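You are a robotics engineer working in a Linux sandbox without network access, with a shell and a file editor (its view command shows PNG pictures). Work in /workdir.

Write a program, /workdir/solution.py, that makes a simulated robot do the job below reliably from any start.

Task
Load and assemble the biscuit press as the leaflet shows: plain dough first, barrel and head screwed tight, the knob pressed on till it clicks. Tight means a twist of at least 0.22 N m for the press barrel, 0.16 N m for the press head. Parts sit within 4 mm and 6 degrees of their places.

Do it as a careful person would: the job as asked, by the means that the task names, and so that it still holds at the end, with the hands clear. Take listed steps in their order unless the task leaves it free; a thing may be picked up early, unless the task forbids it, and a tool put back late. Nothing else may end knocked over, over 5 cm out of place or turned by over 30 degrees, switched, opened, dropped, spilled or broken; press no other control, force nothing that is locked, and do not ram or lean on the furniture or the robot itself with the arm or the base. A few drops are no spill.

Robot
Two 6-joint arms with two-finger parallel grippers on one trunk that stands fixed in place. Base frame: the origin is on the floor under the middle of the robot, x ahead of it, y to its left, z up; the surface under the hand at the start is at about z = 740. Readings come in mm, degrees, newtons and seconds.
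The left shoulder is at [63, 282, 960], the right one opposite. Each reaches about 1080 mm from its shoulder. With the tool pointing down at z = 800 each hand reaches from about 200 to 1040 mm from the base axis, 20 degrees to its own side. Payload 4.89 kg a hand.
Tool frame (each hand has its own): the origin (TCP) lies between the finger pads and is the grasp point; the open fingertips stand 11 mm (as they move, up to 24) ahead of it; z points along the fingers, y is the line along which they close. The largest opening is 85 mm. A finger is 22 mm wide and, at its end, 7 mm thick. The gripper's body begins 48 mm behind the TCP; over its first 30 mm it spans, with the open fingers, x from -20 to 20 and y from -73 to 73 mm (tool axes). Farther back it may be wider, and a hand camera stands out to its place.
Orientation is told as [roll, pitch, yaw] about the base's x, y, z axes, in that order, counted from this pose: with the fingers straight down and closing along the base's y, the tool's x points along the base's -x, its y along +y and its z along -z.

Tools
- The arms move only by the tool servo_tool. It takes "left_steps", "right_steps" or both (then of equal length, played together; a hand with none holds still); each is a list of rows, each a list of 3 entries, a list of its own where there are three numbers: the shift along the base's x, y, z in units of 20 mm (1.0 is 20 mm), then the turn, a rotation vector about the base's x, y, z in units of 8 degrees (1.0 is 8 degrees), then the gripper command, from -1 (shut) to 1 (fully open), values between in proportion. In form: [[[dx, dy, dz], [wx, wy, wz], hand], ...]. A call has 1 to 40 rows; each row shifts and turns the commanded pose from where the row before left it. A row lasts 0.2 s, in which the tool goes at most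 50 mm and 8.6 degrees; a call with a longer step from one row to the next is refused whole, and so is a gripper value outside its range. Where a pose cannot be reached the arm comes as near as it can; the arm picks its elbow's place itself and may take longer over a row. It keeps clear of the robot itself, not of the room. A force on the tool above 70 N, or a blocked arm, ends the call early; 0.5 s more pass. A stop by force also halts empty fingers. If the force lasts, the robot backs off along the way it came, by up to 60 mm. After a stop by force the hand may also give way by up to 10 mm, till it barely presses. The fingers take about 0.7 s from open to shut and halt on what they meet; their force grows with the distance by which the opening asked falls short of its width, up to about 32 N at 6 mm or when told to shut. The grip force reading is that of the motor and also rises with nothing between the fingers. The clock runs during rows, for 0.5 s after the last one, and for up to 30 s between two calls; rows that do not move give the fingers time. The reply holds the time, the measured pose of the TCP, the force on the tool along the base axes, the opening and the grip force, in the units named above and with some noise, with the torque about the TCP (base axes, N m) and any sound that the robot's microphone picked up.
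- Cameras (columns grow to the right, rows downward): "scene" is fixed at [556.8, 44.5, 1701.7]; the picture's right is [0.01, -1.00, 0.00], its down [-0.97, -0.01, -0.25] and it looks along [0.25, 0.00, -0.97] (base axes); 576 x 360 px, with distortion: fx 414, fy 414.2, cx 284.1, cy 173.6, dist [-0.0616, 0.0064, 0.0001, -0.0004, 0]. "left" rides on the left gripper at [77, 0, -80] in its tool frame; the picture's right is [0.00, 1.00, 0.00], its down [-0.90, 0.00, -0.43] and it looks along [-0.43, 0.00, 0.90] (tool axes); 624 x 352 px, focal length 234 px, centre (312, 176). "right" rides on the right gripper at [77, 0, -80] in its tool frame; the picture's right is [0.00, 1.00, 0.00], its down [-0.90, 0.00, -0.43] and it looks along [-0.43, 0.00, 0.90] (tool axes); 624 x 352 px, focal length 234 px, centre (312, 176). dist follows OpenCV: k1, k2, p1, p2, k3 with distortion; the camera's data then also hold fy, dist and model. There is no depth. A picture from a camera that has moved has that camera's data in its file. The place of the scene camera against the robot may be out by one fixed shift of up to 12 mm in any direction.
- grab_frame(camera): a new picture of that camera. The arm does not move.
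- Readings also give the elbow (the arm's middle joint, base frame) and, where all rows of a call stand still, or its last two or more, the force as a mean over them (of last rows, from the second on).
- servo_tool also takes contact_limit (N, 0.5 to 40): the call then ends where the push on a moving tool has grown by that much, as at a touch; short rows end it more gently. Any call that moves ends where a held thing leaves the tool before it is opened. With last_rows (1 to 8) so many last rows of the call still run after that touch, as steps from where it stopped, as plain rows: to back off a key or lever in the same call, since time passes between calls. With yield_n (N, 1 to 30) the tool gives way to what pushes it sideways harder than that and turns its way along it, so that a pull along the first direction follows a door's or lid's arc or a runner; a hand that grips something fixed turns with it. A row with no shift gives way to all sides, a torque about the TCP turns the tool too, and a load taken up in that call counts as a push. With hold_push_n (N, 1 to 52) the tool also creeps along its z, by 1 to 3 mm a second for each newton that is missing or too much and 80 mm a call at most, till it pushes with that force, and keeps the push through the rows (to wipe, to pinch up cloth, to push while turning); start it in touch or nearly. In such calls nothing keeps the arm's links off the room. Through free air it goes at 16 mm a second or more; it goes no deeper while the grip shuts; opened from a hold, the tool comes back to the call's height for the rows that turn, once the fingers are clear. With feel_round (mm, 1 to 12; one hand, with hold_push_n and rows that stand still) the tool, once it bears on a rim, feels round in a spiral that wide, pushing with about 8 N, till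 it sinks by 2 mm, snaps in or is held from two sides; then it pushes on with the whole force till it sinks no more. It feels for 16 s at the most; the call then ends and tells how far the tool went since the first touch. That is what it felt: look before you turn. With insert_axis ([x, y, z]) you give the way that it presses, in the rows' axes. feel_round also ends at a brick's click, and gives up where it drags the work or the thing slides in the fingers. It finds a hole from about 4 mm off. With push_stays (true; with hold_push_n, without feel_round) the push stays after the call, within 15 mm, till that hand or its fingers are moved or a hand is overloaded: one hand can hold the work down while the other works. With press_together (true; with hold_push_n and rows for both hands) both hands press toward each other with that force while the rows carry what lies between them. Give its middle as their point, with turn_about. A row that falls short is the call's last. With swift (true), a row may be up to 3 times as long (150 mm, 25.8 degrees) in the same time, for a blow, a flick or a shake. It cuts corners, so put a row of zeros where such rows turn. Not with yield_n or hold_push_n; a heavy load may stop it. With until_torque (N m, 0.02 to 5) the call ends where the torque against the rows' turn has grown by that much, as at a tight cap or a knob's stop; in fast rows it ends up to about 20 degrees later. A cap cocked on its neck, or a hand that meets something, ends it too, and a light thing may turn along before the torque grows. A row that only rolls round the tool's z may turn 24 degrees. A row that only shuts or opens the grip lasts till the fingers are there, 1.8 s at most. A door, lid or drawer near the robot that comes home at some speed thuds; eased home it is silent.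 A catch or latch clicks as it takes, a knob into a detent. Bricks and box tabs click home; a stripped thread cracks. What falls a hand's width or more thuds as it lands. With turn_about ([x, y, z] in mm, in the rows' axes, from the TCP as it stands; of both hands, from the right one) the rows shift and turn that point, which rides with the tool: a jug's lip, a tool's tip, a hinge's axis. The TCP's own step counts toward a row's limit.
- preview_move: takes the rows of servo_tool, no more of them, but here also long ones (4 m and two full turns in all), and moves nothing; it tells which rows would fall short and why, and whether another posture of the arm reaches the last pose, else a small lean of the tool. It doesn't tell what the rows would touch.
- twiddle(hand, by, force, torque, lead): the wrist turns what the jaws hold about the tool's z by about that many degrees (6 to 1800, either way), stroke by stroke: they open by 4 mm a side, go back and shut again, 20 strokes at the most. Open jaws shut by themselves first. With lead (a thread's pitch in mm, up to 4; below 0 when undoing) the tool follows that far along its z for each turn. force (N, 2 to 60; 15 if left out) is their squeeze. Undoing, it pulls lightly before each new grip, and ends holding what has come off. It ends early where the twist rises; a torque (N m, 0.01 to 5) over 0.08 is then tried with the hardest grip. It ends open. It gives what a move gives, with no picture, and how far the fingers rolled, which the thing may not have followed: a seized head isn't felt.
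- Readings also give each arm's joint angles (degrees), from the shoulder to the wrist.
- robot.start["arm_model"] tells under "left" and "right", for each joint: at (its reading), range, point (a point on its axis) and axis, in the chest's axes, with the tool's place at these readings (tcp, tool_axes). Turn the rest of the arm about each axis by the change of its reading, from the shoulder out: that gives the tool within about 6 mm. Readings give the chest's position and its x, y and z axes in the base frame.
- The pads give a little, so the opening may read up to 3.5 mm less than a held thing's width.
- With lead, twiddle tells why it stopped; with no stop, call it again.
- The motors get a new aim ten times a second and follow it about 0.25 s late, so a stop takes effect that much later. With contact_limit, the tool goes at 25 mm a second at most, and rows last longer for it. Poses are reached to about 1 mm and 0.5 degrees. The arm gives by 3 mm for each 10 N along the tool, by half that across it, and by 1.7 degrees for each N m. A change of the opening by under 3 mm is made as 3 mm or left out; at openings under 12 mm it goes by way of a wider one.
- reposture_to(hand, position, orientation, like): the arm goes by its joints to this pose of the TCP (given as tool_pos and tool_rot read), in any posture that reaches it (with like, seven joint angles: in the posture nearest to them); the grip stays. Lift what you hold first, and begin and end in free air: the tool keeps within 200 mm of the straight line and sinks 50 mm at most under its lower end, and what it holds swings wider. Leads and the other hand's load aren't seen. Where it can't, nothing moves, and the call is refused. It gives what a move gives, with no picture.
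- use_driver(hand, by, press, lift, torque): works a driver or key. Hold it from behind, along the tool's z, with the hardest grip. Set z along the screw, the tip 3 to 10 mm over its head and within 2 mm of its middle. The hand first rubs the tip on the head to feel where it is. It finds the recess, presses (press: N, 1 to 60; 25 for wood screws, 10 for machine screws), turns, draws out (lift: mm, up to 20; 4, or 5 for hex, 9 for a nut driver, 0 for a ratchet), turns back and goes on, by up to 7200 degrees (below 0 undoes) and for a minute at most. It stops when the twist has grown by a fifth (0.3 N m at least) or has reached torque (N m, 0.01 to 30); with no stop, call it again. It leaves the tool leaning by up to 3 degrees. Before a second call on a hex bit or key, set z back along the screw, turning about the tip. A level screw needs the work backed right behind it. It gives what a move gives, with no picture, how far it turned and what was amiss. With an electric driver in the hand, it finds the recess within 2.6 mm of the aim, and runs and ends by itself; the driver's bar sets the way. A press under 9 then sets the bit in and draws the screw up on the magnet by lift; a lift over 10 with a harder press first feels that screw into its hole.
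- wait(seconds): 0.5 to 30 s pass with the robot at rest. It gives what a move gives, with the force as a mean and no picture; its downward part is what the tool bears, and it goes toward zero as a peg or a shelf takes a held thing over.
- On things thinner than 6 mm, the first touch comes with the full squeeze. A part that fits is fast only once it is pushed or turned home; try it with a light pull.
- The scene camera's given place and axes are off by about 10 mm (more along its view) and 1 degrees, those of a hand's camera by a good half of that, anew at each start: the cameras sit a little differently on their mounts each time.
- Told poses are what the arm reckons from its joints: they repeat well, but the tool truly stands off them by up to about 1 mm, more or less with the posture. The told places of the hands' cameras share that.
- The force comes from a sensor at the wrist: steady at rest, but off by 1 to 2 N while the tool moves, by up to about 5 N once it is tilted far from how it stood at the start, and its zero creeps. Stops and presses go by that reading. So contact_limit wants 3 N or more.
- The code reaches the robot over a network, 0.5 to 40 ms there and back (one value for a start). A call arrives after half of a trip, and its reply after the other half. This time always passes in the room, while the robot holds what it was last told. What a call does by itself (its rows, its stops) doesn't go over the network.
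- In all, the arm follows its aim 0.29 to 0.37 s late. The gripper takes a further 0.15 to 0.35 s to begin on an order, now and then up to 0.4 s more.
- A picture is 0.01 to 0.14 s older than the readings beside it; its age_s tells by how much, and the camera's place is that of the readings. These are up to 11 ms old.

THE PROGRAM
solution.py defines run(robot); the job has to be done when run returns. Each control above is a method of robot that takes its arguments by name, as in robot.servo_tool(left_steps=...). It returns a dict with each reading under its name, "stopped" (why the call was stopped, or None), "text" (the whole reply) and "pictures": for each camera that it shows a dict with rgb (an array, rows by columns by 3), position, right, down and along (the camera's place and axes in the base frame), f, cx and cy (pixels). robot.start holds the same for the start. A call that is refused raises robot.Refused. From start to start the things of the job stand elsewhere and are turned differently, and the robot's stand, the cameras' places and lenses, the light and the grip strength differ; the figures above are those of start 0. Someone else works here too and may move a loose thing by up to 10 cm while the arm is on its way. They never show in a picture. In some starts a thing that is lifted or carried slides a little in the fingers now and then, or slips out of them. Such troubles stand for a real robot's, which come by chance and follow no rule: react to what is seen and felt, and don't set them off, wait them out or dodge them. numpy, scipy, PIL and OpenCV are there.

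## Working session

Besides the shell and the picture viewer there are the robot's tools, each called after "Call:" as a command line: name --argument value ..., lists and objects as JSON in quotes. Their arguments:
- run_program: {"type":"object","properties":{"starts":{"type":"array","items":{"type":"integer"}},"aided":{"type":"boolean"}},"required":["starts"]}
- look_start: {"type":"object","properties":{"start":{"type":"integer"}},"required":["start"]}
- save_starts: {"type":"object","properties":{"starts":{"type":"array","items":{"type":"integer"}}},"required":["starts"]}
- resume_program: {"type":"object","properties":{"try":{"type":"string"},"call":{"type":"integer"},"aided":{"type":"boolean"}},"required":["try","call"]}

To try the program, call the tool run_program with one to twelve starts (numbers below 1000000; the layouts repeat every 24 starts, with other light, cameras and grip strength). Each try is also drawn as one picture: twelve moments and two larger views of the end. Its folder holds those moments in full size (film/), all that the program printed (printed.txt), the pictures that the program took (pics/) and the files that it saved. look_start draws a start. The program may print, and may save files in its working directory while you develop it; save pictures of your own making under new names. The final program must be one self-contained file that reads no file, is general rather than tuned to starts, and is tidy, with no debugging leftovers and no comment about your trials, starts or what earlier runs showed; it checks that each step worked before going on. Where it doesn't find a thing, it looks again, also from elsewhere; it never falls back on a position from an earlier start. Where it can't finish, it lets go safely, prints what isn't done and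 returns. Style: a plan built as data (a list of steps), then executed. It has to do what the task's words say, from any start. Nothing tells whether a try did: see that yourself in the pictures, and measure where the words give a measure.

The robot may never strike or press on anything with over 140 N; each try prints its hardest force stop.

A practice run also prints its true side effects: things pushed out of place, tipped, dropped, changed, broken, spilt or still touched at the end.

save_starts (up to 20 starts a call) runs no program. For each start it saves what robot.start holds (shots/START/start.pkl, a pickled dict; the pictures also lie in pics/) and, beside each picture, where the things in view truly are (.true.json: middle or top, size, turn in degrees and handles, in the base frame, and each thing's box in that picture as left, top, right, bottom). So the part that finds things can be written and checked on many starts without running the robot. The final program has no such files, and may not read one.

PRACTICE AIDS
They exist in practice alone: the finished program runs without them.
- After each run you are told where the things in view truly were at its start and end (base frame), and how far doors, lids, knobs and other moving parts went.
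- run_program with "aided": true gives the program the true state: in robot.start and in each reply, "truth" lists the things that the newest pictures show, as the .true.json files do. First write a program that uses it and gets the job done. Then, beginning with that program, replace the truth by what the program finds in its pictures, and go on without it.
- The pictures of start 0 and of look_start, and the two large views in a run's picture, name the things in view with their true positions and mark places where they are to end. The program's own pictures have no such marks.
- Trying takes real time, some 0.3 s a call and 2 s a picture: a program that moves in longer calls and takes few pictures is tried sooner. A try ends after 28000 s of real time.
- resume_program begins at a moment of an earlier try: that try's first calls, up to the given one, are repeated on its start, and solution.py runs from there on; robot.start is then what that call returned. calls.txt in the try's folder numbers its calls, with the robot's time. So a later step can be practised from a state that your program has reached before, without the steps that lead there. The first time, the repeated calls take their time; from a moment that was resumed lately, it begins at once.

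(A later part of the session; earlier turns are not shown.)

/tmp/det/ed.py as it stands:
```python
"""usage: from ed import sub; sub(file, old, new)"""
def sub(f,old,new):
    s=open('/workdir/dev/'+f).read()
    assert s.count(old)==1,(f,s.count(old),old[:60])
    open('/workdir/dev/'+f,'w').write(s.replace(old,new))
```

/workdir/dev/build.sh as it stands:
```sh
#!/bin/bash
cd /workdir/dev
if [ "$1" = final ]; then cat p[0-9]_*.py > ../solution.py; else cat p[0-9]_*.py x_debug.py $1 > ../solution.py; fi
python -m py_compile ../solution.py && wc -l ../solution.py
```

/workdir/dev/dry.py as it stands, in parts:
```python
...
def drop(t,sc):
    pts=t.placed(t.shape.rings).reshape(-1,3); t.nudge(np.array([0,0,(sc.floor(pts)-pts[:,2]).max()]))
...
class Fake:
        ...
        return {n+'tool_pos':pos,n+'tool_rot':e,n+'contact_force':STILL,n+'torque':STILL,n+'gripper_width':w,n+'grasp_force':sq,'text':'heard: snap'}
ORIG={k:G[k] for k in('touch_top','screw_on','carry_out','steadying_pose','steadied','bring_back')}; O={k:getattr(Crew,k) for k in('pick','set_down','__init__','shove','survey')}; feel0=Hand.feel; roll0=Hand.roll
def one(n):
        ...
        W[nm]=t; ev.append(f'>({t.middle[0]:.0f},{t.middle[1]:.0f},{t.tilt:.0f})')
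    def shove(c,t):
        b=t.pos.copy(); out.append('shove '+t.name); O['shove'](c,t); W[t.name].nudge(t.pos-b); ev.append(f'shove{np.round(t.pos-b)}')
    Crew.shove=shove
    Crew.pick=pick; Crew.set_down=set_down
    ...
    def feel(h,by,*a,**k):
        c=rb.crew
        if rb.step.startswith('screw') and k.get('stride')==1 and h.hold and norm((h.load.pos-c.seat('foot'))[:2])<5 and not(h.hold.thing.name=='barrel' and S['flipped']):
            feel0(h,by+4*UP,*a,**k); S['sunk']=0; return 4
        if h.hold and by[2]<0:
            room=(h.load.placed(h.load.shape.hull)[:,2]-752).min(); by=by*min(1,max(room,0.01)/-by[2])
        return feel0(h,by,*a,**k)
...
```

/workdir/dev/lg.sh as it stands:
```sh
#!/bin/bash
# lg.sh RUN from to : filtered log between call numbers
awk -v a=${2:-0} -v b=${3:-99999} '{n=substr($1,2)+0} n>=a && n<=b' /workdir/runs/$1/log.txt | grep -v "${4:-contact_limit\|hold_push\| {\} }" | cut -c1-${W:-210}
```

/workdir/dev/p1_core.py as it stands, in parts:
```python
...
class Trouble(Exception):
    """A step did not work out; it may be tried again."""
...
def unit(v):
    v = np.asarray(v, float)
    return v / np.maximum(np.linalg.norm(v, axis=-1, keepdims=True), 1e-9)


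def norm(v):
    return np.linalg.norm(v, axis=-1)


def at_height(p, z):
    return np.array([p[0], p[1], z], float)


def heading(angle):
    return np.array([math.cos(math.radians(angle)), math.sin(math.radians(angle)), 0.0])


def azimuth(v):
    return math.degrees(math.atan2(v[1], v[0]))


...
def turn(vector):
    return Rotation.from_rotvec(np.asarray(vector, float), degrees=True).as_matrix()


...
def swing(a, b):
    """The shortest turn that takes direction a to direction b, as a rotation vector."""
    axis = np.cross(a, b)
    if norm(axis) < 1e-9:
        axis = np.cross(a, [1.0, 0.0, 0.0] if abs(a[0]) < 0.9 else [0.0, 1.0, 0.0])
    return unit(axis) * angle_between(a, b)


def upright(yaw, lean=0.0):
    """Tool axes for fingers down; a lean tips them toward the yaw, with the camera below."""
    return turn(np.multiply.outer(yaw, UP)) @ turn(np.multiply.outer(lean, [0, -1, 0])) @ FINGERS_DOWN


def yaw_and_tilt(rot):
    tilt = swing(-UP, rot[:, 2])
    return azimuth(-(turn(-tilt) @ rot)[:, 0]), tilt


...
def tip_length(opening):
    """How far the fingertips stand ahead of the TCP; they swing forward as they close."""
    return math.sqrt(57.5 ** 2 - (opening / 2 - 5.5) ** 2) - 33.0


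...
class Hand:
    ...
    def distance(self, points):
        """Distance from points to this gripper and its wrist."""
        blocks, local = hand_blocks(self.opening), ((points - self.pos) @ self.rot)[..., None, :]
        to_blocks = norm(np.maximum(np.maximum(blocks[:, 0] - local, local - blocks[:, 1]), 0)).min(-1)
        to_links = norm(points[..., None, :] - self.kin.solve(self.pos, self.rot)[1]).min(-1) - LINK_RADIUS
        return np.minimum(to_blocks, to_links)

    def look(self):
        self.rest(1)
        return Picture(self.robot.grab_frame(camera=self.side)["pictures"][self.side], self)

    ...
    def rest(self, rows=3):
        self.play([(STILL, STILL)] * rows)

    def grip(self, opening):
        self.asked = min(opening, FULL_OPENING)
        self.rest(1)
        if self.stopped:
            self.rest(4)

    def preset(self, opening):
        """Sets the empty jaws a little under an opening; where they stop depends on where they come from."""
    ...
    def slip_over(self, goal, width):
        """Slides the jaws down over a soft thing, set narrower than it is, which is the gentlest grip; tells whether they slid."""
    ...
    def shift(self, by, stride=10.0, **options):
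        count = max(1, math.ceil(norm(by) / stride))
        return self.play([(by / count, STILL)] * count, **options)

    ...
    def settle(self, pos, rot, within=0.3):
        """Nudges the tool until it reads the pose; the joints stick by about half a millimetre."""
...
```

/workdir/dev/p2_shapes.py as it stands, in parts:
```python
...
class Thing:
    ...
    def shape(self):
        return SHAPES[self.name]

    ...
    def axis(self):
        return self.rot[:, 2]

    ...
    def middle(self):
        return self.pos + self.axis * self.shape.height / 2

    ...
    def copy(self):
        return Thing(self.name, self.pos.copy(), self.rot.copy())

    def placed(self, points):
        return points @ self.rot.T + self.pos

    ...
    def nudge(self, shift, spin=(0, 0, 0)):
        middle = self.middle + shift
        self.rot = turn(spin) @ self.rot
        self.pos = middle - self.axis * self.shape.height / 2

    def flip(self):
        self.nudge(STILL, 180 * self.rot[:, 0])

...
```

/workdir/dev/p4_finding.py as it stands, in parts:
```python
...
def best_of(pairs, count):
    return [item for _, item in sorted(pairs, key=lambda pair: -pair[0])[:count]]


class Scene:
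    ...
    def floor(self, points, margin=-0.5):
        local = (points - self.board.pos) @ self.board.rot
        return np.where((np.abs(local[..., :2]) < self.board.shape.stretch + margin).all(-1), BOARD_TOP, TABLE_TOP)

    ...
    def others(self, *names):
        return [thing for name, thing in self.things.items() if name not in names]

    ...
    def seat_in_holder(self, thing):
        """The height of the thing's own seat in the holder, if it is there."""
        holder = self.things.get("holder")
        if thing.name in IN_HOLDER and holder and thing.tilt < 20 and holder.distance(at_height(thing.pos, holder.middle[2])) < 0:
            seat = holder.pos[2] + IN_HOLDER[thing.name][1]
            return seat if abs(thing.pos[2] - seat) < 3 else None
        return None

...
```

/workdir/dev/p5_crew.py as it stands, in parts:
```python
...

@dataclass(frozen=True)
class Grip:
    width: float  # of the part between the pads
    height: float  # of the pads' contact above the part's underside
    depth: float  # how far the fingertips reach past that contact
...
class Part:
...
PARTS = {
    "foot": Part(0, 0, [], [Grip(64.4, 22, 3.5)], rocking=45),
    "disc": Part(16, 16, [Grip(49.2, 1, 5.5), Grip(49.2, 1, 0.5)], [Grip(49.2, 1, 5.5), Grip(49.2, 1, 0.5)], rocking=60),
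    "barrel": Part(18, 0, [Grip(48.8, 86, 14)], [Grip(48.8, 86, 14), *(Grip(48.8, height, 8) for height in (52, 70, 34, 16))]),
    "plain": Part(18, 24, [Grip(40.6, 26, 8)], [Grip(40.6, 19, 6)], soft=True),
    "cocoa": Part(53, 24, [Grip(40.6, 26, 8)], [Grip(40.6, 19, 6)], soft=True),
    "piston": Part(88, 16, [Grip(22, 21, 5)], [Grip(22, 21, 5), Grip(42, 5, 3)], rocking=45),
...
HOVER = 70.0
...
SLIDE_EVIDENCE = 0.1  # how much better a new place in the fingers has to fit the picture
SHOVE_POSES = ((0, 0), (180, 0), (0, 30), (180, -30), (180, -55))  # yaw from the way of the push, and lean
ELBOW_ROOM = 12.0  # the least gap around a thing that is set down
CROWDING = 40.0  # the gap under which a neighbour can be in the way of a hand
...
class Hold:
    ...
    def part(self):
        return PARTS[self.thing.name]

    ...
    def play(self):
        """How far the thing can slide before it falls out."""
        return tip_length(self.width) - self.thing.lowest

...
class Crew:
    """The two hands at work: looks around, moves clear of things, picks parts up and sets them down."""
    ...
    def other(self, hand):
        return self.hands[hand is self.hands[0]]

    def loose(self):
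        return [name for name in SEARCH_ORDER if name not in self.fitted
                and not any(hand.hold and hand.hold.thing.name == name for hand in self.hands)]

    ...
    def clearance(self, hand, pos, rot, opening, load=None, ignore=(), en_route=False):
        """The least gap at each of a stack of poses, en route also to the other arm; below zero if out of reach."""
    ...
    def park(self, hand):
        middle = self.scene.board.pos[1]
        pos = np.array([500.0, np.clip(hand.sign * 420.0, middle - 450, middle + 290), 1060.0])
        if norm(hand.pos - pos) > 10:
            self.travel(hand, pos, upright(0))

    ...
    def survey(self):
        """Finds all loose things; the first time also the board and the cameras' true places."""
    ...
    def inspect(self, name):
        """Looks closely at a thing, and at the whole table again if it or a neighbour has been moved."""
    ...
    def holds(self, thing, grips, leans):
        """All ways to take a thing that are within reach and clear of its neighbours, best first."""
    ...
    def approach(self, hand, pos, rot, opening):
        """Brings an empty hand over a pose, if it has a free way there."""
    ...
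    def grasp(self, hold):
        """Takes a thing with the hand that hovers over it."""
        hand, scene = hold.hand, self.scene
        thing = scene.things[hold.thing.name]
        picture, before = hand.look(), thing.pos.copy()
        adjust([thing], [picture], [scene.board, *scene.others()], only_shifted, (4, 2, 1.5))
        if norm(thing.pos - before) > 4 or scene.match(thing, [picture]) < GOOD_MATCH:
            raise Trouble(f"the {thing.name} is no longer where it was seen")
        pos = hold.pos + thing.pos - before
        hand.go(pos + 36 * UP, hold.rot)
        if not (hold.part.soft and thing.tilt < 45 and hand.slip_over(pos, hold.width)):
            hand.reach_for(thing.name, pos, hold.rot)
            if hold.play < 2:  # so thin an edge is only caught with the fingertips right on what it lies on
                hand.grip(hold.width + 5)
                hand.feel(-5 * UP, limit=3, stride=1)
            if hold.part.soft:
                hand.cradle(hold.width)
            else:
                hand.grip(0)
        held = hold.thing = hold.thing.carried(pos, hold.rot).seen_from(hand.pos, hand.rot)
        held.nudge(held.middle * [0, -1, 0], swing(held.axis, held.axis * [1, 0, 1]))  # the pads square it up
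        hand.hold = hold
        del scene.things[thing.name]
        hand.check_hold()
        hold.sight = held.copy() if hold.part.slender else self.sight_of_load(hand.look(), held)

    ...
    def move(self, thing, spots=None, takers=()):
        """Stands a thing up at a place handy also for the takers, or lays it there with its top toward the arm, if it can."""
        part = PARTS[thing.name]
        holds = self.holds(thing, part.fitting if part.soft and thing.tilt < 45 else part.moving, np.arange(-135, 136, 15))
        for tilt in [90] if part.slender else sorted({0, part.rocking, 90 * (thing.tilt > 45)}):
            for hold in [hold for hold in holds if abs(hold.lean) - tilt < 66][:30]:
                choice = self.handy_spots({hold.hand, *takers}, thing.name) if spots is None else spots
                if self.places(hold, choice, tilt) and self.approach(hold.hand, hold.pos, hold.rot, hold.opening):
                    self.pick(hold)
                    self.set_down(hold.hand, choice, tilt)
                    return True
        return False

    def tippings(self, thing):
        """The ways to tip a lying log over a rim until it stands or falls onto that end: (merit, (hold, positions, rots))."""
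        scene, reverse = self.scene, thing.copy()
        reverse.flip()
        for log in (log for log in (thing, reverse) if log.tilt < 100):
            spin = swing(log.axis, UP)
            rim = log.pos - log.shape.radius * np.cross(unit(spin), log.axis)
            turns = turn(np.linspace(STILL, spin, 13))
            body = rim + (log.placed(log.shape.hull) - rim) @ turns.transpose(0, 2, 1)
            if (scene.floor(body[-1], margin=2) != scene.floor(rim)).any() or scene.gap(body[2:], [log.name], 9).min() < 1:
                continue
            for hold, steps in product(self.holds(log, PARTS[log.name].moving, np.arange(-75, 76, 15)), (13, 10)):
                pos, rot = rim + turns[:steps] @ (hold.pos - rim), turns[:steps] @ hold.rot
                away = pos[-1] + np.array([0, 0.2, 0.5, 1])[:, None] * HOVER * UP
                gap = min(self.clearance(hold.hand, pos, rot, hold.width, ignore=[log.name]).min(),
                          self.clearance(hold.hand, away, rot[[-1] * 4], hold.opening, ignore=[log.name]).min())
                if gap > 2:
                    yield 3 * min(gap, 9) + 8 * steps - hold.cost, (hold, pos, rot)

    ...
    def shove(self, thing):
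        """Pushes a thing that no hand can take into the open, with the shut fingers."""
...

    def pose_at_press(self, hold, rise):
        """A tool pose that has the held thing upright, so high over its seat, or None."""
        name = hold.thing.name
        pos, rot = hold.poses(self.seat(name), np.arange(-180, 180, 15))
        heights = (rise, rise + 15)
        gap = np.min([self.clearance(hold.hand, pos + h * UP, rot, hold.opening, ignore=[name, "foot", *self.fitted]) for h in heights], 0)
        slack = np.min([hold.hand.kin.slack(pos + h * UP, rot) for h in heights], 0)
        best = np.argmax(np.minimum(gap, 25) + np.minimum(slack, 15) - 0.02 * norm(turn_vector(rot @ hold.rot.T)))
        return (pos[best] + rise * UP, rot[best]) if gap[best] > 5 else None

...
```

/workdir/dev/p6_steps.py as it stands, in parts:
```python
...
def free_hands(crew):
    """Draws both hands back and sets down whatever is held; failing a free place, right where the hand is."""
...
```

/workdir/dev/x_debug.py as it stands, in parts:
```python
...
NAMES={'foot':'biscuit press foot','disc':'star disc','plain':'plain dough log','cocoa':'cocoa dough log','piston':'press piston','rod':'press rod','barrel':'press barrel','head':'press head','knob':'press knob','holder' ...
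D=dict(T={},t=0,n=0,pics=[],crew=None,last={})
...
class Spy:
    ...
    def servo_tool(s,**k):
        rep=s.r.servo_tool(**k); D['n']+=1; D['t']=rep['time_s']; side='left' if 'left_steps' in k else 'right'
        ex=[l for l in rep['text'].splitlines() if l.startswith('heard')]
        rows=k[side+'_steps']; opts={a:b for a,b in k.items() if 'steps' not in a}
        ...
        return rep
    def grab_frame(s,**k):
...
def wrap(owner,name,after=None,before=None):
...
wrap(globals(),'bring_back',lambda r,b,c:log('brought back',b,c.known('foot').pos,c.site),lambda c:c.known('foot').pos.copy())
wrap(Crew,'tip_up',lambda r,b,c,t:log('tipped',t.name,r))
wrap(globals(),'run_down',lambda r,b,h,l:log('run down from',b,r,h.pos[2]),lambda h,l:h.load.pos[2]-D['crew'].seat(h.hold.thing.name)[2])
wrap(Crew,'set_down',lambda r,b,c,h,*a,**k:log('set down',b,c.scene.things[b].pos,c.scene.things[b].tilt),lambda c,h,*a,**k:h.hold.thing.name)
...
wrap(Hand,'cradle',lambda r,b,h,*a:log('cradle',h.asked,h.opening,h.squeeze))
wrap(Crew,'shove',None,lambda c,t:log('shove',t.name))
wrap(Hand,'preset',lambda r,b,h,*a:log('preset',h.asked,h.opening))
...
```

```bash
cd /workdir/dev; python - <<'E'
s=open('p5_crew.py').read()
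a=s.index("    def tippings(self, thing):"); b=s.index("    def pose_at_press(self")
new='''    def pushes(self, thing, track):
        """The ways to lead the front edge of the shut fingertips along a track: (merit, (hand, rot, positions))."""
        way = track[-1] - track[0]
        for hand, (spin, lean) in product(self.hands, PUSH_POSES):
            rot = upright(azimuth(way) + spin, lean)
            positions = track - rot @ [math.copysign(11, rot[:, 0] @ at_height(way, 0)), 0, tip_length(0)]
            poses = np.vstack([positions, *(positions[[0, -1]] + share * HOVER * UP for share in (0.3, 0.6, 1))])
            gap = self.clearance(hand, poses, np.array([rot] * len(poses)), 0, ignore=[thing.name]).min()
            if gap > 3:
                yield min(gap, 10) - 0.1 * abs(lean), (hand, rot, positions)

    def tippings(self, thing):
        """The pushes that tip a lying log over a rim onto that end; in a grip it would swivel or be crushed."""
        scene, reverse = self.scene, thing.copy()
        reverse.flip()
        for log in (log for log in (thing, reverse) if log.tilt < 100):
            spin, radius = swing(log.axis, UP), log.shape.radius
            across = np.cross(unit(spin), log.axis)
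            rim = log.pos - radius * across
            body = rim + (log.placed(log.shape.hull) - rim) @ turn(np.linspace(STILL, spin, 13)).transpose(0, 2, 1)
            floors = [*scene.floor(body[-1].mean(0, keepdims=True), margin=-8), scene.floor(body[-1], margin=-2).max()]
            room = scene.gap(body[3:], [log.name], 9).min()
            if room > 0 and all(floors == scene.floor(rim)):
                arc = turn(np.outer(np.linspace(-15, log.tilt - 30, 16), unit(spin)))
                track = rim + arc @ (log.shape.height * log.axis + 1.4 * radius * across)
                yield from ((merit + room, push) for merit, push in self.pushes(thing, track))

    def shoves(self, thing):
        """The pushes that get a thing clear of its neighbours."""
        scene, skin = self.scene, thing.placed(np.vstack([thing.shape.hull, thing.shape.skin]))
        low = skin[:, 2].min()
        for way, length in product(map(heading, range(0, 360, 15)), (25, 50)):
            shifts = np.linspace(0, length, 6)[:, None] * way
            room = scene.gap(skin + shifts[:, None], [thing.name], 40).min(1)
            falls = low > BOARD_TOP + 3 or (scene.floor(skin + shifts[-1]) < scene.floor(skin)).mean() > 0.1
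            if falls or room.min() < min(room[0], 3) - 1.5:
                continue
            behind = thing.middle - way * (((thing.middle - skin) @ way).max() + 5)
            for share in (0.2, 0.45, 0.7):
                start = at_height(behind, low + max(share * np.ptp(skin[:, 2]), 0.8))
                track = np.linspace(start, start + (length + 5) * way, 16)
                yield from ((merit + room[-1] + 0.1 * length - 5 * share, push) for merit, push in self.pushes(thing, track))

    def push(self, thing, pushes):
        """Makes the best of these pushes that a hand gets to, if any."""
        for hand, rot, positions in best_of(pushes, 20):
            if self.approach(hand, positions[0], rot, 0):
                if hand.feel(positions[0] - hand.pos, limit=4, stride=4) < 2.5:
                    hand.settle(positions[0], rot)
                    hand.play([(step, STILL) for step in np.diff(positions, axis=0)], contact_limit=6)
                    thing.nudge((hand.pos - positions[0]) * [0.9, 0.9, 0])
                hand.go(hand.pos - 4 * unit(positions[-1] - positions[0]) * [1, 1, 0] + HOVER * UP, rot, stride=15)
                return True
        return False

    def relocate(self, thing, spots=None, takers=()):
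        """Stands a thing up or moves it; if no hand gets at it, moves a part that crowds it, or else pushes it into the open."""
        lying_log = PARTS[thing.name].soft and thing.tilt > 45
        if self.push(thing, self.tippings(thing)) if lying_log else self.move(thing, spots, takers):
            return
        gaps = {other.name: other.distance(thing.placed(thing.shape.hull)).min() for other in self.scene.others(thing.name, "foot", "holder")
                if other.name in self.loose() and self.scene.seat_in_holder(other) is None}
        crowd = [name for name in sorted(gaps, key=gaps.get) if gaps[name] < CROWDING]
        if not (any(self.move(self.inspect(name)) for name in crowd) or self.push(thing, self.shoves(thing))):
            raise Trouble(f"there is no way to take the {thing.name}")

'''
s=s[:a]+new+s[b:]
s=s.replace("SHOVE_POSES = (","PUSH_POSES = (")
open('p5_crew.py','w').write(s)
from ed import sub
sub('p5_crew.py','''Part(18, 24, [Grip(40.6, 26, 8)], [Grip(40.6, 19, 6)], soft=True)''','''Part(18, 24, [Grip(40.6, 26, 8)], [Grip(40.6, 26, 8)], soft=True)''')
sub('p5_crew.py','''Part(53, 24, [Grip(40.6, 26, 8)], [Grip(40.6, 19, 6)], soft=True)''','''Part(53, 24, [Grip(40.6, 26, 8)], [Grip(40.6, 26, 8)], soft=True)''')
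sub('p5_crew.py','''        holds = self.holds(thing, part.fitting if part.soft and thing.tilt < 45 else part.moving, np.arange(-135, 136, 15))''','''        holds = [] if thing.is_lying_log else self.holds(thing, part.moving, np.arange(-135, 136, 15))''')
sub('p5_crew.py','''        lying_log = PARTS[thing.name].soft and thing.tilt > 45
        if self.push(thing, self.tippings(thing)) if lying_log else self.move(thing, spots, takers):''','''        if self.move(thing, spots, takers) or (lying_log(thing) and self.push(thing, self.tippings(thing))):''')
sub('p5_crew.py','''thing.is_lying_log''','''lying_log(thing)''')
sub('p5_crew.py','''if not (hold.part.soft and thing.tilt < 45 and hand.slip_over(pos, hold.width)):''','''if not (hold.part.soft and hand.slip_over(pos, hold.width)):''')
sub('p5_crew.py','''

@dataclass
class Hold:''','''

def lying_log(thing):
    """On its side a log of dough cannot be gripped: it swivels out of a light grip, and a firm one crushes it."""
    return PARTS[thing.name].soft and thing.tilt > 45


@dataclass
class Hold:''')
sub('p5_crew.py','''over a rim onto that end; in a grip it would swivel or be crushed."""''','''over a rim onto that end."""''')
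sub('x_debug.py','''wrap(Crew,'tip_up',lambda r,b,c,t:log('tipped',t.name,r))\n''','')
sub('x_debug.py','''wrap(Crew,'shove',None,lambda c,t:log('shove',t.name))''','''wrap(Crew,'push',lambda r,b,c,t,p:log('pushed',p.__name__,t.name,r,t.middle-b,[(h.side,round(norm(yaw_and_tilt(h.rot)[1]))) for h in c.hands]),lambda c,t,p:t.middle.copy())''')
sub('dry.py','''    def shove(c,t):
        b=t.pos.copy(); out.append('shove '+t.name); O['shove'](c,t); W[t.name].nudge(t.pos-b); ev.append(f'shove{np.round(t.pos-b)}')
    Crew.shove=shove''','''    def push(c,t,p):
        b=t.pos.copy(); r=O['push'](c,t,p); W[t.name].nudge(t.pos-b); ev.append(f'{p.__name__}{np.round(t.pos-b)}')
        if p.__name__!='tippings' or not r: out.append(f'{p.__name__} {t.name} {r}')
        elif r: W[t.name].nudge(STILL,swing(W[t.name].axis,UP)); drop(W[t.name],c.scene)
        return r
    Crew.push=push''')
sub('dry.py',"'shove','survey'","'push','survey'")
E
cat > x_t3.py <<'E'
def lay_down(c,name,rng):
    t=c.inspect(name); angles=list(range(0,360,20)); rng.shuffle(angles)
    for a in angles:
        d=heading(a); rim=t.pos+19.5*d; turns=turn(np.linspace(STILL,swing(UP,d),13)); body=rim+(t.placed(t.shape.hull)-rim)@turns.transpose(0,2,1)
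        if c.scene.gap(body,[name],20).min()>4 and (c.scene.floor(body,-5)==t.pos[2].round()).all():
            track=rim+turn(np.outer(np.linspace(-15,68,16),unit(swing(UP,d))))@(-39.5*d+26*UP)
            if c.push(t,c.pushes(t,track)): return
def _run(robot):
    global PUSH_POSES
    c=Crew(robot); c.survey(); rng=np.random.default_rng(int(robot.start['pictures']['left']['rgb'].sum())); out=[]; ALL=PUSH_POSES
    for k,name in enumerate(('cocoa','plain','plain','cocoa','plain','plain','plain')):
        try:
            PUSH_POSES=ALL
            if c.inspect(name).tilt<45: lay_down(c,name,rng)
            PUSH_POSES=ALL if k<4 else ALL[k-2:k-1]
            t=c.inspect(name); a=D['T'][NAMES[name]]['tilt']; r=t.tilt>45 and c.push(t,c.tippings(t)); t=c.inspect(name)
            out.append((name,a,r,D['T'][NAMES[name]]['tilt']))
        except Trouble as e:
            out.append(str(e)); free_hands(c); c.survey()
    PUSH_POSES=ALL
    t=c.inspect('knob'); c.push(t,c.shoves(t)); c.inspect('knob')
    print(out)
    for h in c.hands: c.park(h)
E
./build.sh x_t3.py; timeout 200 python dry.py -v 16 20; tail -30 ../runs/078_start64/log.txt | cut -c1-220
```

```text
2186 ../solution.py
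16 ok picks 11 foot 776,-5 16s slack -3 hands (14, 'tighten the head')
    foot:r0 >(776,-5,0) disc:l0 barrel:l0 [r az110 z801] plain:r16 tippings[  0. -42.   0.] cocoa:r16 piston:r15 >(704,-173,0) piston:r0 head:l15 >(704,175,0) head:l0 [r az110 z833] rod:l0 knob:r0 [l az-65 z918]
20 ok picks 16 foot 752,-37 18s slack -2 hands (14, 'tighten the head') | screw the barrel on: the barrel takes no thread
    foot:r0 >(752,-37,0) disc:l0 barrel:l75 >(760,167,90) barrel:l-45 >(760,167,180) barrel:l0 >(760,167,180) barrel:l-120 >(760,167,90) barrel:l-45 >(760,167,0) barrel:l0 [r az115 z801] plain:l-16 cocoa:r15 >(754,-181,0) cocoa:r16 piston:r16 head:l0 [r az115 z833] rod:l0 knob:r45 >(754,-181,0) knob:r0 [l az-70 z918]
Traceback (most recent call last):
  File "solution.py", line 2163, in run
    try: _run(Spy(robot))
         ~~~~^^^^^^^^^^^^
  File "solution.py", line 2186, in _run
    out.append(str(e)); free_hands(c); c.survey()
                                       ~~~~~~~~^^
  File "solution.py", line 2118, in g
    r=f(*a,**k)
  File "solution.py", line 1239, in survey
    scene, pictures = self.scene, self.overview()
                                  ~~~~~~~~~~~~~^^
  File "solution.py", line 1216, in overview
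    pictures += self.views(hand, [((x - 110, y + 150 * side, 1080), upright(0, 12)),
                ~~~~~~~~~~^^^^^^^^^^^^^^^^^^^^^^^^^^^^^^^^^^^^^^^^^^^^^^^^^^^^^^^^^^
  File "solution.py", line 1208, in views
    self.travel(hand, pos, rot)
    ~~~~~~~~~~~^^^^^^^^^^^^^^^^
  File "solution.py", line 1173, in travel
    raise Trouble(f"the {hand.side} hand has no free way to {np.round(pos)}")
<run_path>.Trouble: the left hand has no free way to [ 681.  198. 1080.]
```

```bash
cd /workdir; head -50 runs/078_start64/log.txt | cut -c1-200 | grep -v "^  "; tail -5 runs/078_start64/calls.txt
```

```text
[0 t0] survey
[43 t58] search rod [0] 10 MISSING 13.2s
[54 t106] search cocoa [10] 2 [885.0, -299.0, 759.0] err [-0.1, 0.4, 0.4] tilt 90.5/93 m=0.96 0.4s
[61 t118] search cocoa [12] 2 [885.0, -298.0, 760.0] err [-0.1, 0.6, 0.6] tilt 90.1/93 m=0.84 0.4s
[63 t125] pick cocoa right [884.57, -285.21, 771.37] yaw 92 slant 45 lean 45.0 open 56.6 cost 48.24
[67 t130]     r 10 [-0.46, 0.51, -36.73] {'contact_limit': 5} [884.3, -285.7, 770.4] F [0.4, 1.0, 1.2] T -0.07 w 57.1 0.1  []
[89 t151] cradle 36.7 36.0 1.8
[106 t167] tipped cocoa True
[110 t176]   truth moved cocoa dough log [884.0, -300.0, 759.0] [885.0, -336.0, 757.0] 180
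[113 t182] search cocoa [16] 2 [885.0, -336.0, 757.0] err [0.4, -0.3, 0.5] tilt 0.0/180 m=1.15 0.4s
[121 t195] search plain [18] 2 [681.0, -32.0, 770.0] err [0.1, 0.5, 0.5] tilt 0.0/0 m=1.08 0.4s
[127 t207] search plain [20] 2 [681.0, -31.0, 770.0] err [0.3, 0.8, 0.5] tilt 0.0/0 m=1.11 0.4s
[129 t214] pick plain right [681.32, -19.47, 782.71] yaw -90 slant 45 lean 45.0 open 56.6 cost 51.4
[133 t218]     r 10 [0.12, -0.17, -36.38] {'contact_limit': 5} [681.7, -19.6, 782.9] F [-0.3, 1.6, 0.9] T 0.0 w 56.3 0.2  []
[154 t239] cradle 36.7 36.5 1.7
[158 t242]     r 1 [0.1, -4.38, 3.91] {} [681.5, -23.4, 786.7] F [-0.3, 0.5, 0.2] T -0.04 w 36.5 0.6 in row 1 (right hand): the held thing left the tool; the commanded  []
[176 t260]   truth moved plain dough log [681.0, -32.0, 769.0] [682.0, -67.0, 771.0] 93
[179 t265] search plain [24] 2 [682.0, -67.0, 771.0] err [-0.1, -0.1, 0.3] tilt 90.4/93 m=1.15 0.4s
[181 t272] pick plain right [681.78, -53.94, 783.12] yaw -90 slant 45 lean -45.0 open 56.6 cost 48.26
[185 t277]     r 9 [-0.27, -0.55, -35.58] {'contact_limit': 5} [682.2, -54.1, 783.4] F [0.4, 1.2, 1.9] T -0.08 w 57.1 0.0  []
[197 t289]     r 1 [0.0, 0.0, 0.0] {} [682.0, -53.6, 783.4] F [0.0, 1.7, 1.3] T -0.05 w 36.8 0.0 in row 1 (right hand): the held thing left the tool; the commanded  []
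[232 t324] cradle 35.5 35.7 1.0
[242 t332]     r 1 [0.01, -5.37, -0.8] {} [682.2, -90.3, 794.8] F [-0.8, -0.5, 0.3] T -0.02 w 35.7 0.8 in row 1 (right hand): the held thing left the tool; the commanded  []
[250 t341] tipped plain True
[254 t346]   truth moved plain dough log [682.0, -69.0, 771.0] [682.0, -104.0, 769.0] 180
[257 t351] search plain [28] 2 [682.0, -104.0, 769.0] err [-0.4, -0.1, 0.5] tilt 0.0/180 m=0.86 0.4s
[263 t362] search plain [30] 2 [682.0, -104.0, 769.0] err [-0.4, -0.4, 0.5] tilt 0.0/180 m=0.90 0.4s
[270 t375] search plain [32] 2 [682.0, -104.0, 769.0] err [-0.3, -0.1, 0.5] tilt 0.0/180 m=0.89 0.4s
[274 t386] pick plain left [687.54, -93.96, 782.71] yaw -120 slant 45 lean 45.0 open 56.6 cost 58.44
[278 t391]     l 10 [0.1, 0.09, -36.5] {'contact_limit': 5} [686.5, -93.5, 782.5] F [-4.4, 3.0, 1.3] T 0.5 w 56.3 0.0  []
[285 t399]     l 1 [0.0, 0.0, 0.0] {} [686.7, -93.5, 782.2] F [-4.4, 3.0, 0.7] T 0.49 w 36.5 0.1 in row 1 (left hand): the held thing left the tool; the commanded p []
[320 t433] cradle 35.5 36.0 0.6
[337 t451] !! TROUBLE <run_path>.Trouble: the left hand has no free way to [ 500.  338. 1060.]
[341 t457] survey
[343 t458] Traceback (most recent call last):
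339 454.1 s servo_tool
340 455.6 s servo_tool
341 456.6 s servo_tool
342 457.6 s servo_tool
343 458.4 s servo_tool
```

Call:
run_program --starts '[16,40,64,88]' --aided true

```text
start 16: the program ran to its end; ended at 661 s after 348 calls; force stops 0; side effects: none; picture: runs/082_start16/film.png
truly, at the start (base frame, mm): biscuit press foot middle [833.0, 12.0, 765.0], turned 94.0 degrees; star disc middle [832.0, 237.0, 793.0], turned -90.0 degrees; plain dough log middle [681.0, -32.0, 769.0], turned 32.0 degrees; cocoa dough log middle [885.0, -299.0, 759.0], turned -160.0 degrees; press piston middle [757.0, -266.0, 760.0], turned -120.0 degrees; press rod middle [832.0, 167.0, 813.0], turned -90.0 degrees; press barrel middle [752.0, 117.0, 802.0], turned -90.0 degrees; press head middle [915.0, 110.0, 765.0], turned 12.0 degrees; press knob middle [858.0, -199.0, 764.0], turned -145.0 degrees; beech holder middle [832.0, 207.0, 772.0], turned -90.0 degrees; green prep board middle [791.0, 47.0, 746.0], turned -90.0 degrees
truly, at the end (base frame, mm): biscuit press foot middle [833.0, 12.0, 765.0], turned 94.0 degrees; star disc middle [832.0, 237.0, 793.0], turned -90.0 degrees; plain dough log middle [697.0, -39.0, 769.0], turned 31.0 degrees; cocoa dough log middle [885.0, -300.0, 759.0], turned -159.0 degrees; press piston middle [757.0, -266.0, 760.0], turned -120.0 degrees; press rod middle [832.0, 167.0, 813.0], turned -90.0 degrees; press barrel middle [752.0, 117.0, 802.0], turned -90.0 degrees; press head middle [915.0, 110.0, 765.0], turned 12.0 degrees; press knob middle [906.0, -189.0, 764.0], turned -154.0 degrees
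truly, parts that move: door lever turns from 0 (shut) to 40 (open) degrees: -0 at the start, -0 to -0 on the way, -0 at the end
[('cocoa', 93, True, 93), ('plain', 0, False, 0), ('plain', 0, False, 0), ('cocoa', 93, True, 93), ('plain', 0, False, 0), ('plain', 0, False, 0), ('plain', 0, False, 0)]

start 40: the program ran to its end; ended at 632 s after 333 calls; force stops 0; side effects: none; picture: runs/082_start40/film.png
truly, at the start (base frame, mm): biscuit press foot middle [833.0, 12.0, 765.0], turned 94.0 degrees; star disc middle [832.0, 237.0, 793.0], turned -90.0 degrees; plain dough log middle [681.0, -32.0, 769.0], turned 32.0 degrees; cocoa dough log middle [885.0, -299.0, 759.0], turned -160.0 degrees; press piston middle [757.0, -266.0, 760.0], turned -120.0 degrees; press rod middle [832.0, 167.0, 813.0], turned -90.0 degrees; press barrel middle [752.0, 117.0, 802.0], turned -90.0 degrees; press head middle [915.0, 110.0, 765.0], turned 12.0 degrees; press knob middle [858.0, -199.0, 764.0], turned -145.0 degrees; beech holder middle [832.0, 207.0, 772.0], turned -90.0 degrees; green prep board middle [791.0, 47.0, 746.0], turned -90.0 degrees
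truly, at the end (base frame, mm): biscuit press foot middle [833.0, 12.0, 765.0], turned 94.0 degrees; star disc middle [832.0, 237.0, 793.0], turned -90.0 degrees; plain dough log middle [683.0, -21.0, 769.0], turned 34.0 degrees; cocoa dough log middle [884.0, -299.0, 759.0], turned -157.0 degrees; press piston middle [757.0, -266.0, 760.0], turned -120.0 degrees; press rod middle [832.0, 167.0, 813.0], turned -90.0 degrees; press barrel middle [752.0, 117.0, 802.0], turned -90.0 degrees; press head middle [915.0, 110.0, 765.0], turned 12.0 degrees; press knob middle [906.0, -188.0, 764.0], turned -154.0 degrees
[('cocoa', 93, True, 93), ('plain', 0, False, 0), ('plain', 0, False, 0), ('cocoa', 93, True, 93), ('plain', 0, False, 0), ('plain', 0, False, 0), ('plain', 0, False, 0)]

start 64: the program ran to its end; ended at 653 s after 356 calls; force stops 0; side effects: none; picture: runs/082_start64/film.png
truly, at the start (base frame, mm): biscuit press foot middle [833.0, 12.0, 765.0], turned 94.0 degrees; star disc middle [832.0, 237.0, 793.0], turned -90.0 degrees; plain dough log middle [681.0, -32.0, 769.0], turned 32.0 degrees; cocoa dough log middle [885.0, -299.0, 759.0], turned -160.0 degrees; press piston middle [757.0, -266.0, 760.0], turned -120.0 degrees; press rod middle [832.0, 167.0, 813.0], turned -90.0 degrees; press barrel middle [752.0, 117.0, 802.0], turned -90.0 degrees; press head middle [915.0, 110.0, 765.0], turned 12.0 degrees; press knob middle [858.0, -199.0, 764.0], turned -145.0 degrees; beech holder middle [832.0, 207.0, 772.0], turned -90.0 degrees
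truly, at the end (base frame, mm): biscuit press foot middle [833.0, 12.0, 765.0], turned 94.0 degrees; star disc middle [832.0, 237.0, 793.0], turned -90.0 degrees; plain dough log middle [692.0, -27.0, 769.0], turned 31.0 degrees; cocoa dough log middle [885.0, -300.0, 759.0], turned -159.0 degrees; press piston middle [757.0, -266.0, 760.0], turned -120.0 degrees; press rod middle [832.0, 167.0, 813.0], turned -90.0 degrees; press barrel middle [752.0, 117.0, 802.0], turned -90.0 degrees; press head middle [915.0, 110.0, 765.0], turned 12.0 degrees; press knob middle [901.0, -174.0, 764.0], turned -139.0 degrees
[('cocoa', 93, True, 93), ('plain', 0, False, 0), ('plain', 0, False, 0), ('cocoa', 93, True, 93), ('plain', 0, False, 0), ('plain', 0, False, 0), ('plain', 0, False, 0)]

start 88: the program ran to its end; ended at 607 s after 337 calls; force stops 0; side effects: none; picture: runs/082_start88/film.png
truly, at the start (base frame, mm): biscuit press foot middle [833.0, 12.0, 765.0], turned 94.0 degrees; star disc middle [832.0, 237.0, 793.0], turned -90.0 degrees; plain dough log middle [681.0, -32.0, 769.0], turned 32.0 degrees; cocoa dough log middle [885.0, -299.0, 759.0], turned -160.0 degrees; press piston middle [757.0, -266.0, 760.0], turned -120.0 degrees; press rod middle [832.0, 167.0, 813.0], turned -90.0 degrees; press barrel middle [752.0, 117.0, 802.0], turned -90.0 degrees; press head middle [915.0, 110.0, 765.0], turned 12.0 degrees; press knob middle [858.0, -199.0, 764.0], turned -145.0 degrees; beech holder middle [832.0, 207.0, 772.0], turned -90.0 degrees; green prep board middle [791.0, 47.0, 746.0], turned -90.0 degrees
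truly, at the end (base frame, mm): biscuit press foot middle [833.0, 12.0, 765.0], turned 94.0 degrees; star disc middle [832.0, 237.0, 793.0], turned -90.0 degrees; plain dough log middle [702.0, -19.0, 769.0], turned 31.0 degrees; cocoa dough log middle [885.0, -299.0, 759.0], turned -159.0 degrees; press piston middle [757.0, -266.0, 760.0], turned -120.0 degrees; press rod middle [832.0, 167.0, 813.0], turned -90.0 degrees; press barrel middle [752.0, 117.0, 802.0], turned -90.0 degrees; press head middle [915.0, 110.0, 765.0], turned 12.0 degrees; press knob middle [902.0, -174.0, 764.0], turned -139.0 degrees
truly, parts that move: door turns from 0 (shut) to 100 (open) degrees: 0 at the start, 0 to 0 on the way, 0 at the end
[('cocoa', 93, True, 93), ('plain', 0, False, 0), ('plain', 0, False, 0), ('cocoa', 93, True, 93), ('plain', 0, False, 0), ('plain', 0, False, 0), ('plain', 0, False, 0)]
```

```bash
cd /workdir; W=200 dev/lg.sh 082_start16 0 140 'search\|survey' | head -30; sed -n 60,72p runs/082_start16/calls.txt
```

```text
[62 t128]     r 18 [0.55, 0.24, -69.08] {'contact_limit': 4} [883.7, -264.6, 782.9] F [0.6, -1.0, 0.6] T 0.02 w 0.0 32.9  []
[72 t140]     r 15 [0.58, -47.62, 25.92] {'contact_limit': 6} [883.7, -311.6, 808.3] F [0.6, -0.8, -0.2] T -0.01 w 0.0 33.0  []
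[73 t142] pushed tippings cocoa True [-0.49, -42.7, 0.0] [('left', 1), ('right', 0)]
[77 t146]   truth moved cocoa dough log [885.0, -299.0, 759.0] [886.0, -311.0, 759.0] 93
[99 t193]     l 18 [-0.06, -0.21, -69.67] {'contact_limit': 4} [662.8, 0.3, 791.2] F [-0.2, -0.3, 0.3] T 0.03 w 0.0 33.0  []
[101 t197]     l 15 [27.1, -46.93, 31.47] {'contact_limit': 6} [690.5, -45.8, 822.5] F [-0.4, -0.6, -0.1] T 0.0 w 0.0 32.9  []
[102 t199] pushed pushes plain True [24.98, -41.48, 0.0] [('left', 0), ('right', 0)]
[108 t210]   truth moved plain dough log [681.0, -32.0, 769.0] [684.0, -37.0, 769.0] 0
[136 t266]     l 18 [-1.2, 0.23, -70.07] {'contact_limit': 4} [655.1, -60.5, 790.7] F [0.8, 0.0, 0.3] T 0.03 w 0.0 32.7  []
60 120.0 s servo_tool
61 123.8 s servo_tool
62 128.1 s servo_tool
63 129.1 s servo_tool
64 130.0 s servo_tool
65 130.9 s servo_tool
66 131.8 s servo_tool
67 132.7 s servo_tool
68 133.6 s servo_tool
69 134.5 s servo_tool
70 135.4 s servo_tool
71 136.3 s servo_tool
72 140.1 s servo_tool
```

```bash
cd /workdir; cat dev/res.py | head -40; cat > solution.py <<'E'
import numpy as np
def run(robot):
    def tr():
        t=robot.grab_frame(camera='right')['truth']; t=t.get('things',t) if isinstance(t,dict) else t
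        return [(o['centre'],o['tilt']) for o in t if 'cocoa' in o['name']]
    a=np.radians(np.linspace(-15,60,16)); P=np.c_[0*a,35*np.cos(a)-28*np.sin(a),35*np.sin(a)+28*np.cos(a)]
    for d in np.diff(P,axis=0)[:9]:
        r=robot.servo_tool(right_steps=[[(d/20).tolist(),[0,0,0],-1]])
        print(r['right_tool_pos'],r['right_contact_force'],tr())
E
```

```text
"""res.py RUN call step [extra.py]: builds solution.py so that it goes on at PLAN[step] from a resumed call (hands empty)."""
import sys,pickle,glob,base64,os,subprocess
run,call,step=sys.argv[1],int(sys.argv[2]),int(sys.argv[3])
d=f'/workdir/runs/{run}'; P=[e for e in pickle.load(open(d+'/pics.pkl','rb'))]
old=[e for e in P if e['n']<=call]; new=[e for e in P if e['n']>call]
st=pickle.load(open(d+'/start.pkl' if os.path.exists(d+'/start.pkl') else f"/workdir/shots/{run.split('start')[1]}/start.pkl",'rb'))
st['pictures']={k:{**p,'rgb':None} for k,p in st['pictures'].items()}; st.pop('truth',None)
e=(new+old[-1:])[0]
S=dict(start=st,things=e['things'],board=e['board'],white=e['white'],site=e.get('site'),tops=e.get('tops'),fix={x['side']:x['fix'] for x in old+new[:1]},axes={x['side']:x['lens_axes'] for x in P})
open('/workdir/dev/x_res.py','w').write(f'''
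import base64
S=pickle.loads(base64.b64decode({base64.b64encode(pickle.dumps(S))!r}))
def resumed(robot):
    now=robot.start; robot=Spy(robot); robot.start=S['start']; c=Crew(robot); D['n']={call}
    pickle.dump(S['start'],open('start.pkl','wb'))
    for h in c.hands: h.take(now); h.asked=h.opening; h.lens_fix=S['fix'][h.side]
    c.scene=Scene(Thing('board',*S['board'])); c.scene.white=S['white']; c.scene.things={{k:Thing(k,*v) for k,v in S['things'].items()}}
    c.site=S['site']; c.scene.tops=S['tops'] or c.scene.tops; c.fitted=list(dict.fromkeys(s.part for s in PLAN[1:{step}])); c.restack()
    return c
def go(c):
    for s in PLAN[{step}:{step}+{os.environ.get("STEPS",99)}]:
        if not carry_out(c,s): break
        print('done',s.words)
def run(robot):
    try: go(resumed(robot))
    except BaseException: log(traceback.format_exc()); print(traceback.format_exc()[-150:])
    finally: pickle.dump(D['pics'],open('pics.pkl','wb'))
'''+(open(sys.argv[4]).read() if len(sys.argv)>4 else ''))
subprocess.run(['/workdir/dev/build.sh','x_res.py'])
```

Call:
resume_program --try "082_start16" --call 71 --aided true

```text
start 16: the program ran to its end; ended at 145 s after 18 calls; force stops 0; side effects: none; picture: runs/083_start16/film.png
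truly, at the start (base frame, mm): biscuit press foot middle [833.0, 12.0, 765.0], turned 94.0 degrees; star disc middle [832.0, 237.0, 793.0], turned -90.0 degrees; plain dough log middle [681.0, -32.0, 769.0], turned 32.0 degrees; cocoa dough log middle [885.0, -299.0, 759.0], turned -160.0 degrees; press piston middle [757.0, -266.0, 760.0], turned -120.0 degrees; press rod middle [832.0, 167.0, 813.0], turned -90.0 degrees; press barrel middle [752.0, 117.0, 802.0], turned -90.0 degrees; press head middle [915.0, 110.0, 765.0], turned 12.0 degrees; press knob middle [858.0, -199.0, 764.0], turned -145.0 degrees; beech holder middle [832.0, 207.0, 772.0], turned -90.0 degrees; green prep board middle [791.0, 47.0, 746.0], turned -90.0 degrees
truly, at the end (base frame, mm): biscuit press foot middle [833.0, 12.0, 765.0], turned 94.0 degrees; star disc middle [832.0, 237.0, 793.0], turned -90.0 degrees; plain dough log middle [681.0, -32.0, 769.0], turned 32.0 degrees; cocoa dough log middle [885.0, -310.0, 759.0], turned -160.0 degrees; press piston middle [757.0, -266.0, 760.0], turned -120.0 degrees; press rod middle [832.0, 167.0, 813.0], turned -90.0 degrees; press barrel middle [752.0, 117.0, 802.0], turned -90.0 degrees; press head middle [915.0, 110.0, 765.0], turned 12.0 degrees; press knob middle [858.0, -199.0, 764.0], turned -145.0 degrees; door lever middle [489.0, 672.0, 1021.0], turned to -0.0 degrees (shut 0.0, open 40.0); biscuit press leaflet middle [1093.0, -5.0, 873.0], turned -95.0 degrees; green prep board middle [791.0, 47.0, 746.0], turned -90.0 degrees
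truly, parts that move: door lever turns from 0 (shut) to 40 (open) degrees: -0 at the start, -0 to -0 on the way, -0 at the end
[884.1, -266.1, 785.3] [-0.2, 0.2, 0.3] [([885.0, -299.0, 759.0], 93)]
[884.1, -268.2, 788.4] [-0.1, 0.9, -0.5] [([885.0, -299.0, 759.0], 93)]
[883.5, -270.1, 791.5] [0.2, -0.3, -0.3] [([885.0, -299.0, 759.0], 93)]
[883.5, -272.3, 794.6] [0.6, -0.8, -0.3] [([885.0, -300.0, 759.0], 93)]
[884.3, -275.6, 797.3] [0.0, 0.2, -0.5] [([885.0, -303.0, 759.0], 93)]
[884.0, -278.6, 799.2] [-0.2, 0.5, 0.2] [([885.0, -306.0, 759.0], 93)]
[883.9, -281.8, 801.8] [-0.3, 0.0, -1.4] [([885.0, -309.0, 759.0], 93)]
[883.9, -285.1, 804.1] [0.1, -0.3, -1.0] [([885.0, -310.0, 759.0], 93)]
[884.2, -288.8, 805.7] [0.2, 0.0, -0.2] [([885.0, -310.0, 759.0], 93)]
```

```bash
cd /workdir; grep -n -i "wedge\|preset\|do not slide" runs/069_start140/log.txt | head -12 | cut -c1-200; ls runs | sed -n '/^070/,/^075/p' | tr '\n' ' '; for r in runs/070* runs/071*; do echo $r; cat $r/printed.txt | cut -c1-250 | head -40; done
```

```text
128:[616 t878] preset 35.35 35.6
139:[747 t1076] preset 35.15 34.6
140:[782 t1115] preset 35.55 35.3
141:[813 t1148] preset 36.2 36.0
142:[848 t1187] preset 36.5 36.0
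143:[871 t1212] !! TROUBLE <run_path>.Trouble: the fingers do not slide over the dough
149:[945 t1345] preset 35.55 35.3
150:[968 t1370] preset 35.75 35.6
151:[1006 t1416] preset 35.8 35.6
152:[1032 t1444] preset 36.7 36.3
153:[1050 t1465] !! TROUBLE <run_path>.Trouble: the fingers do not slide over the dough
159:[1123 t1594] preset 35.55 35.3
070_start140 071_start140 072_start134 073_start134 074_start142 075_start156 runs/070_start140
load the plain dough: the fingers do not slide over the dough
f before else None
      ~~~~~~^^^^^^^^
  File "solution.py", line 2049, in stop
    dump(); raise SystemExit
            ^^^^^^^^^^^^^^^^
SystemExit

runs/071_start140
done load the plain dough
done load the cocoa dough
```

```bash
cd /workdir/dev; cat > /tmp/e1.py <<'E'
def go(c):
    h=c.hands[1]
    for lean,op,hh,dep in ((45,36.9,24,0),(45,35.8,24,0),(70,36.4,26,3),(90,36.4,28,4),(45,36.4,19,6)):
        t=c.inspect('cocoa')
        if t.axis[1]<0: t.flip()
        PARTS['cocoa'].__dict__['soft']=False
        hs=[x for x in c.holds(t,[Grip(40.6,hh,dep)],[lean,-lean]) if x.hand is h]
        PARTS['cocoa'].__dict__['soft']=True
        if not hs: print('none',lean); continue
        x=hs[0]; c.approach(h,x.pos,x.rot,x.opening); h.preset(op); h.settle(x.pos+26*UP,x.rot); h.rest(); idle=h.force[2]; o=[]
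        for _ in range(20):
            h.play([(max(x.pos[2]-h.pos[2],-2)*UP,STILL)]+[(STILL,STILL)]*2)
            o.append((round(h.pos[2]-x.pos[2]),round(h.force[2]-idle,1),h.opening,h.squeeze))
            if h.pos[2]<x.pos[2]+1 or h.force[2]-idle>6: break
        print(lean,op,[(int(a),float(b)) for a,b,_,_ in o],o[0][2:],o[-1][2:])
        h.shift(8*UP,stride=2); h.look(); T=D['T'][NAMES['cocoa']]; print('  lifted',T['centre'],T['tilt'],h.opening,h.squeeze)
        h.shift(-7*UP,stride=2); h.grip(56); h.go(h.pos+70*UP,h.rot)
E
python res.py 082_start16 59 1 /tmp/e1.py
```

```text
2198 ../solution.py
```

Call:
resume_program --try "082_start16" --call 59 --aided true

```text
start 16: the program ran to its end; ended at 519 s after 292 calls; force stops 0; side effects: none; picture: runs/084_start16/film.png
truly, at the start (base frame, mm): biscuit press foot middle [833.0, 12.0, 765.0], turned 94.0 degrees; star disc middle [832.0, 237.0, 793.0], turned -90.0 degrees; plain dough log middle [681.0, -32.0, 769.0], turned 32.0 degrees; cocoa dough log middle [885.0, -299.0, 759.0], turned -160.0 degrees; press piston middle [757.0, -266.0, 760.0], turned -120.0 degrees; press rod middle [832.0, 167.0, 813.0], turned -90.0 degrees; press barrel middle [752.0, 117.0, 802.0], turned -90.0 degrees; press head middle [915.0, 110.0, 765.0], turned 12.0 degrees; press knob middle [858.0, -199.0, 764.0], turned -145.0 degrees; beech holder middle [832.0, 207.0, 772.0], turned -90.0 degrees; green prep board middle [791.0, 47.0, 746.0], turned -90.0 degrees
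truly, at the end (base frame, mm): biscuit press foot middle [833.0, 12.0, 765.0], turned 94.0 degrees; star disc middle [832.0, 237.0, 793.0], turned -90.0 degrees; plain dough log middle [681.0, -32.0, 769.0], turned 32.0 degrees; cocoa dough log middle [885.0, -302.0, 759.0], turned -160.0 degrees; press piston middle [757.0, -266.0, 760.0], turned -120.0 degrees; press rod middle [832.0, 167.0, 813.0], turned -90.0 degrees; press barrel middle [752.0, 117.0, 802.0], turned -90.0 degrees; press head middle [915.0, 110.0, 765.0], turned 12.0 degrees; press knob middle [858.0, -199.0, 764.0], turned -145.0 degrees; door lever middle [489.0, 672.0, 1021.0], turned to -0.0 degrees (shut 0.0, open 40.0); biscuit press leaflet middle [1093.0, -5.0, 873.0], turned -95.0 degrees; green prep board middle [791.0, 47.0, 746.0], turned -90.0 degrees
truly, parts that move: door lever turns from 0 (shut) to 40 (open) degrees: -0 at the start, -0 to -0 on the way, -0 at the end
45 36.9 [(24, 0.6), (22, 0.8), (20, 0.3), (18, 0.1), (16, 0.3), (15, 1.9), (13, 1.7), (11, 2.3), (10, 2.8), (7, 2.2), (5, 2.0), (3, 2.3), (1, 1.9), (0, 1.7)] (36.0, 0.0) (36.7, 1.7)
  lifted [885.0, -300.0, 763.0] 108 36.7 1.9
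45 35.8 [(24, -0.3), (22, 0.0), (20, 0.4), (18, -0.1), (16, 1.1), (14, 1.6), (13, 1.6), (11, 2.1), (9, 2.8), (7, 3.6), (5, 2.6), (3, 2.4), (1, 1.8)] (35.3, 0.0) (36.0, 1.9)
  lifted [885.0, -302.0, 763.0] 107 36.0 1.7
70 36.4 [(24, -0.1), (22, 0.2), (20, 1.0), (18, 0.3), (16, -0.3), (14, 0.1), (12, 1.4), (10, 1.8), (9, 2.3), (6, 2.4), (4, 2.4), (2, 2.3), (0, 1.8)] (36.0, 0.0) (36.5, 1.0)
  lifted [884.0, -302.0, 763.0] 108 36.5 1.5
90 36.4 [(24, 0.2), (23, 0.4), (20, 1.0), (18, 0.4), (16, 0.5), (14, 1.2), (12, 0.8), (11, 1.3), (9, 1.9), (7, 2.6), (5, 0.6), (3, 2.4), (1, 2.4)] (36.5, 0.0) (36.5, 1.8)
  lifted [885.0, -302.0, 763.0] 108 36.5 1.5
45 36.4 [(24, 0.1), (22, 0.7), (20, 0.7), (18, 0.9), (16, 2.1), (14, 2.8), (12, 1.3), (9, 1.4), (8, 1.1), (6, 1.8), (4, 1.5), (2, 1.8), (0, 1.3)] (36.5, 0.1) (36.7, 1.6)
  lifted [885.0, -302.0, 763.0] 109 36.7 1.6
```

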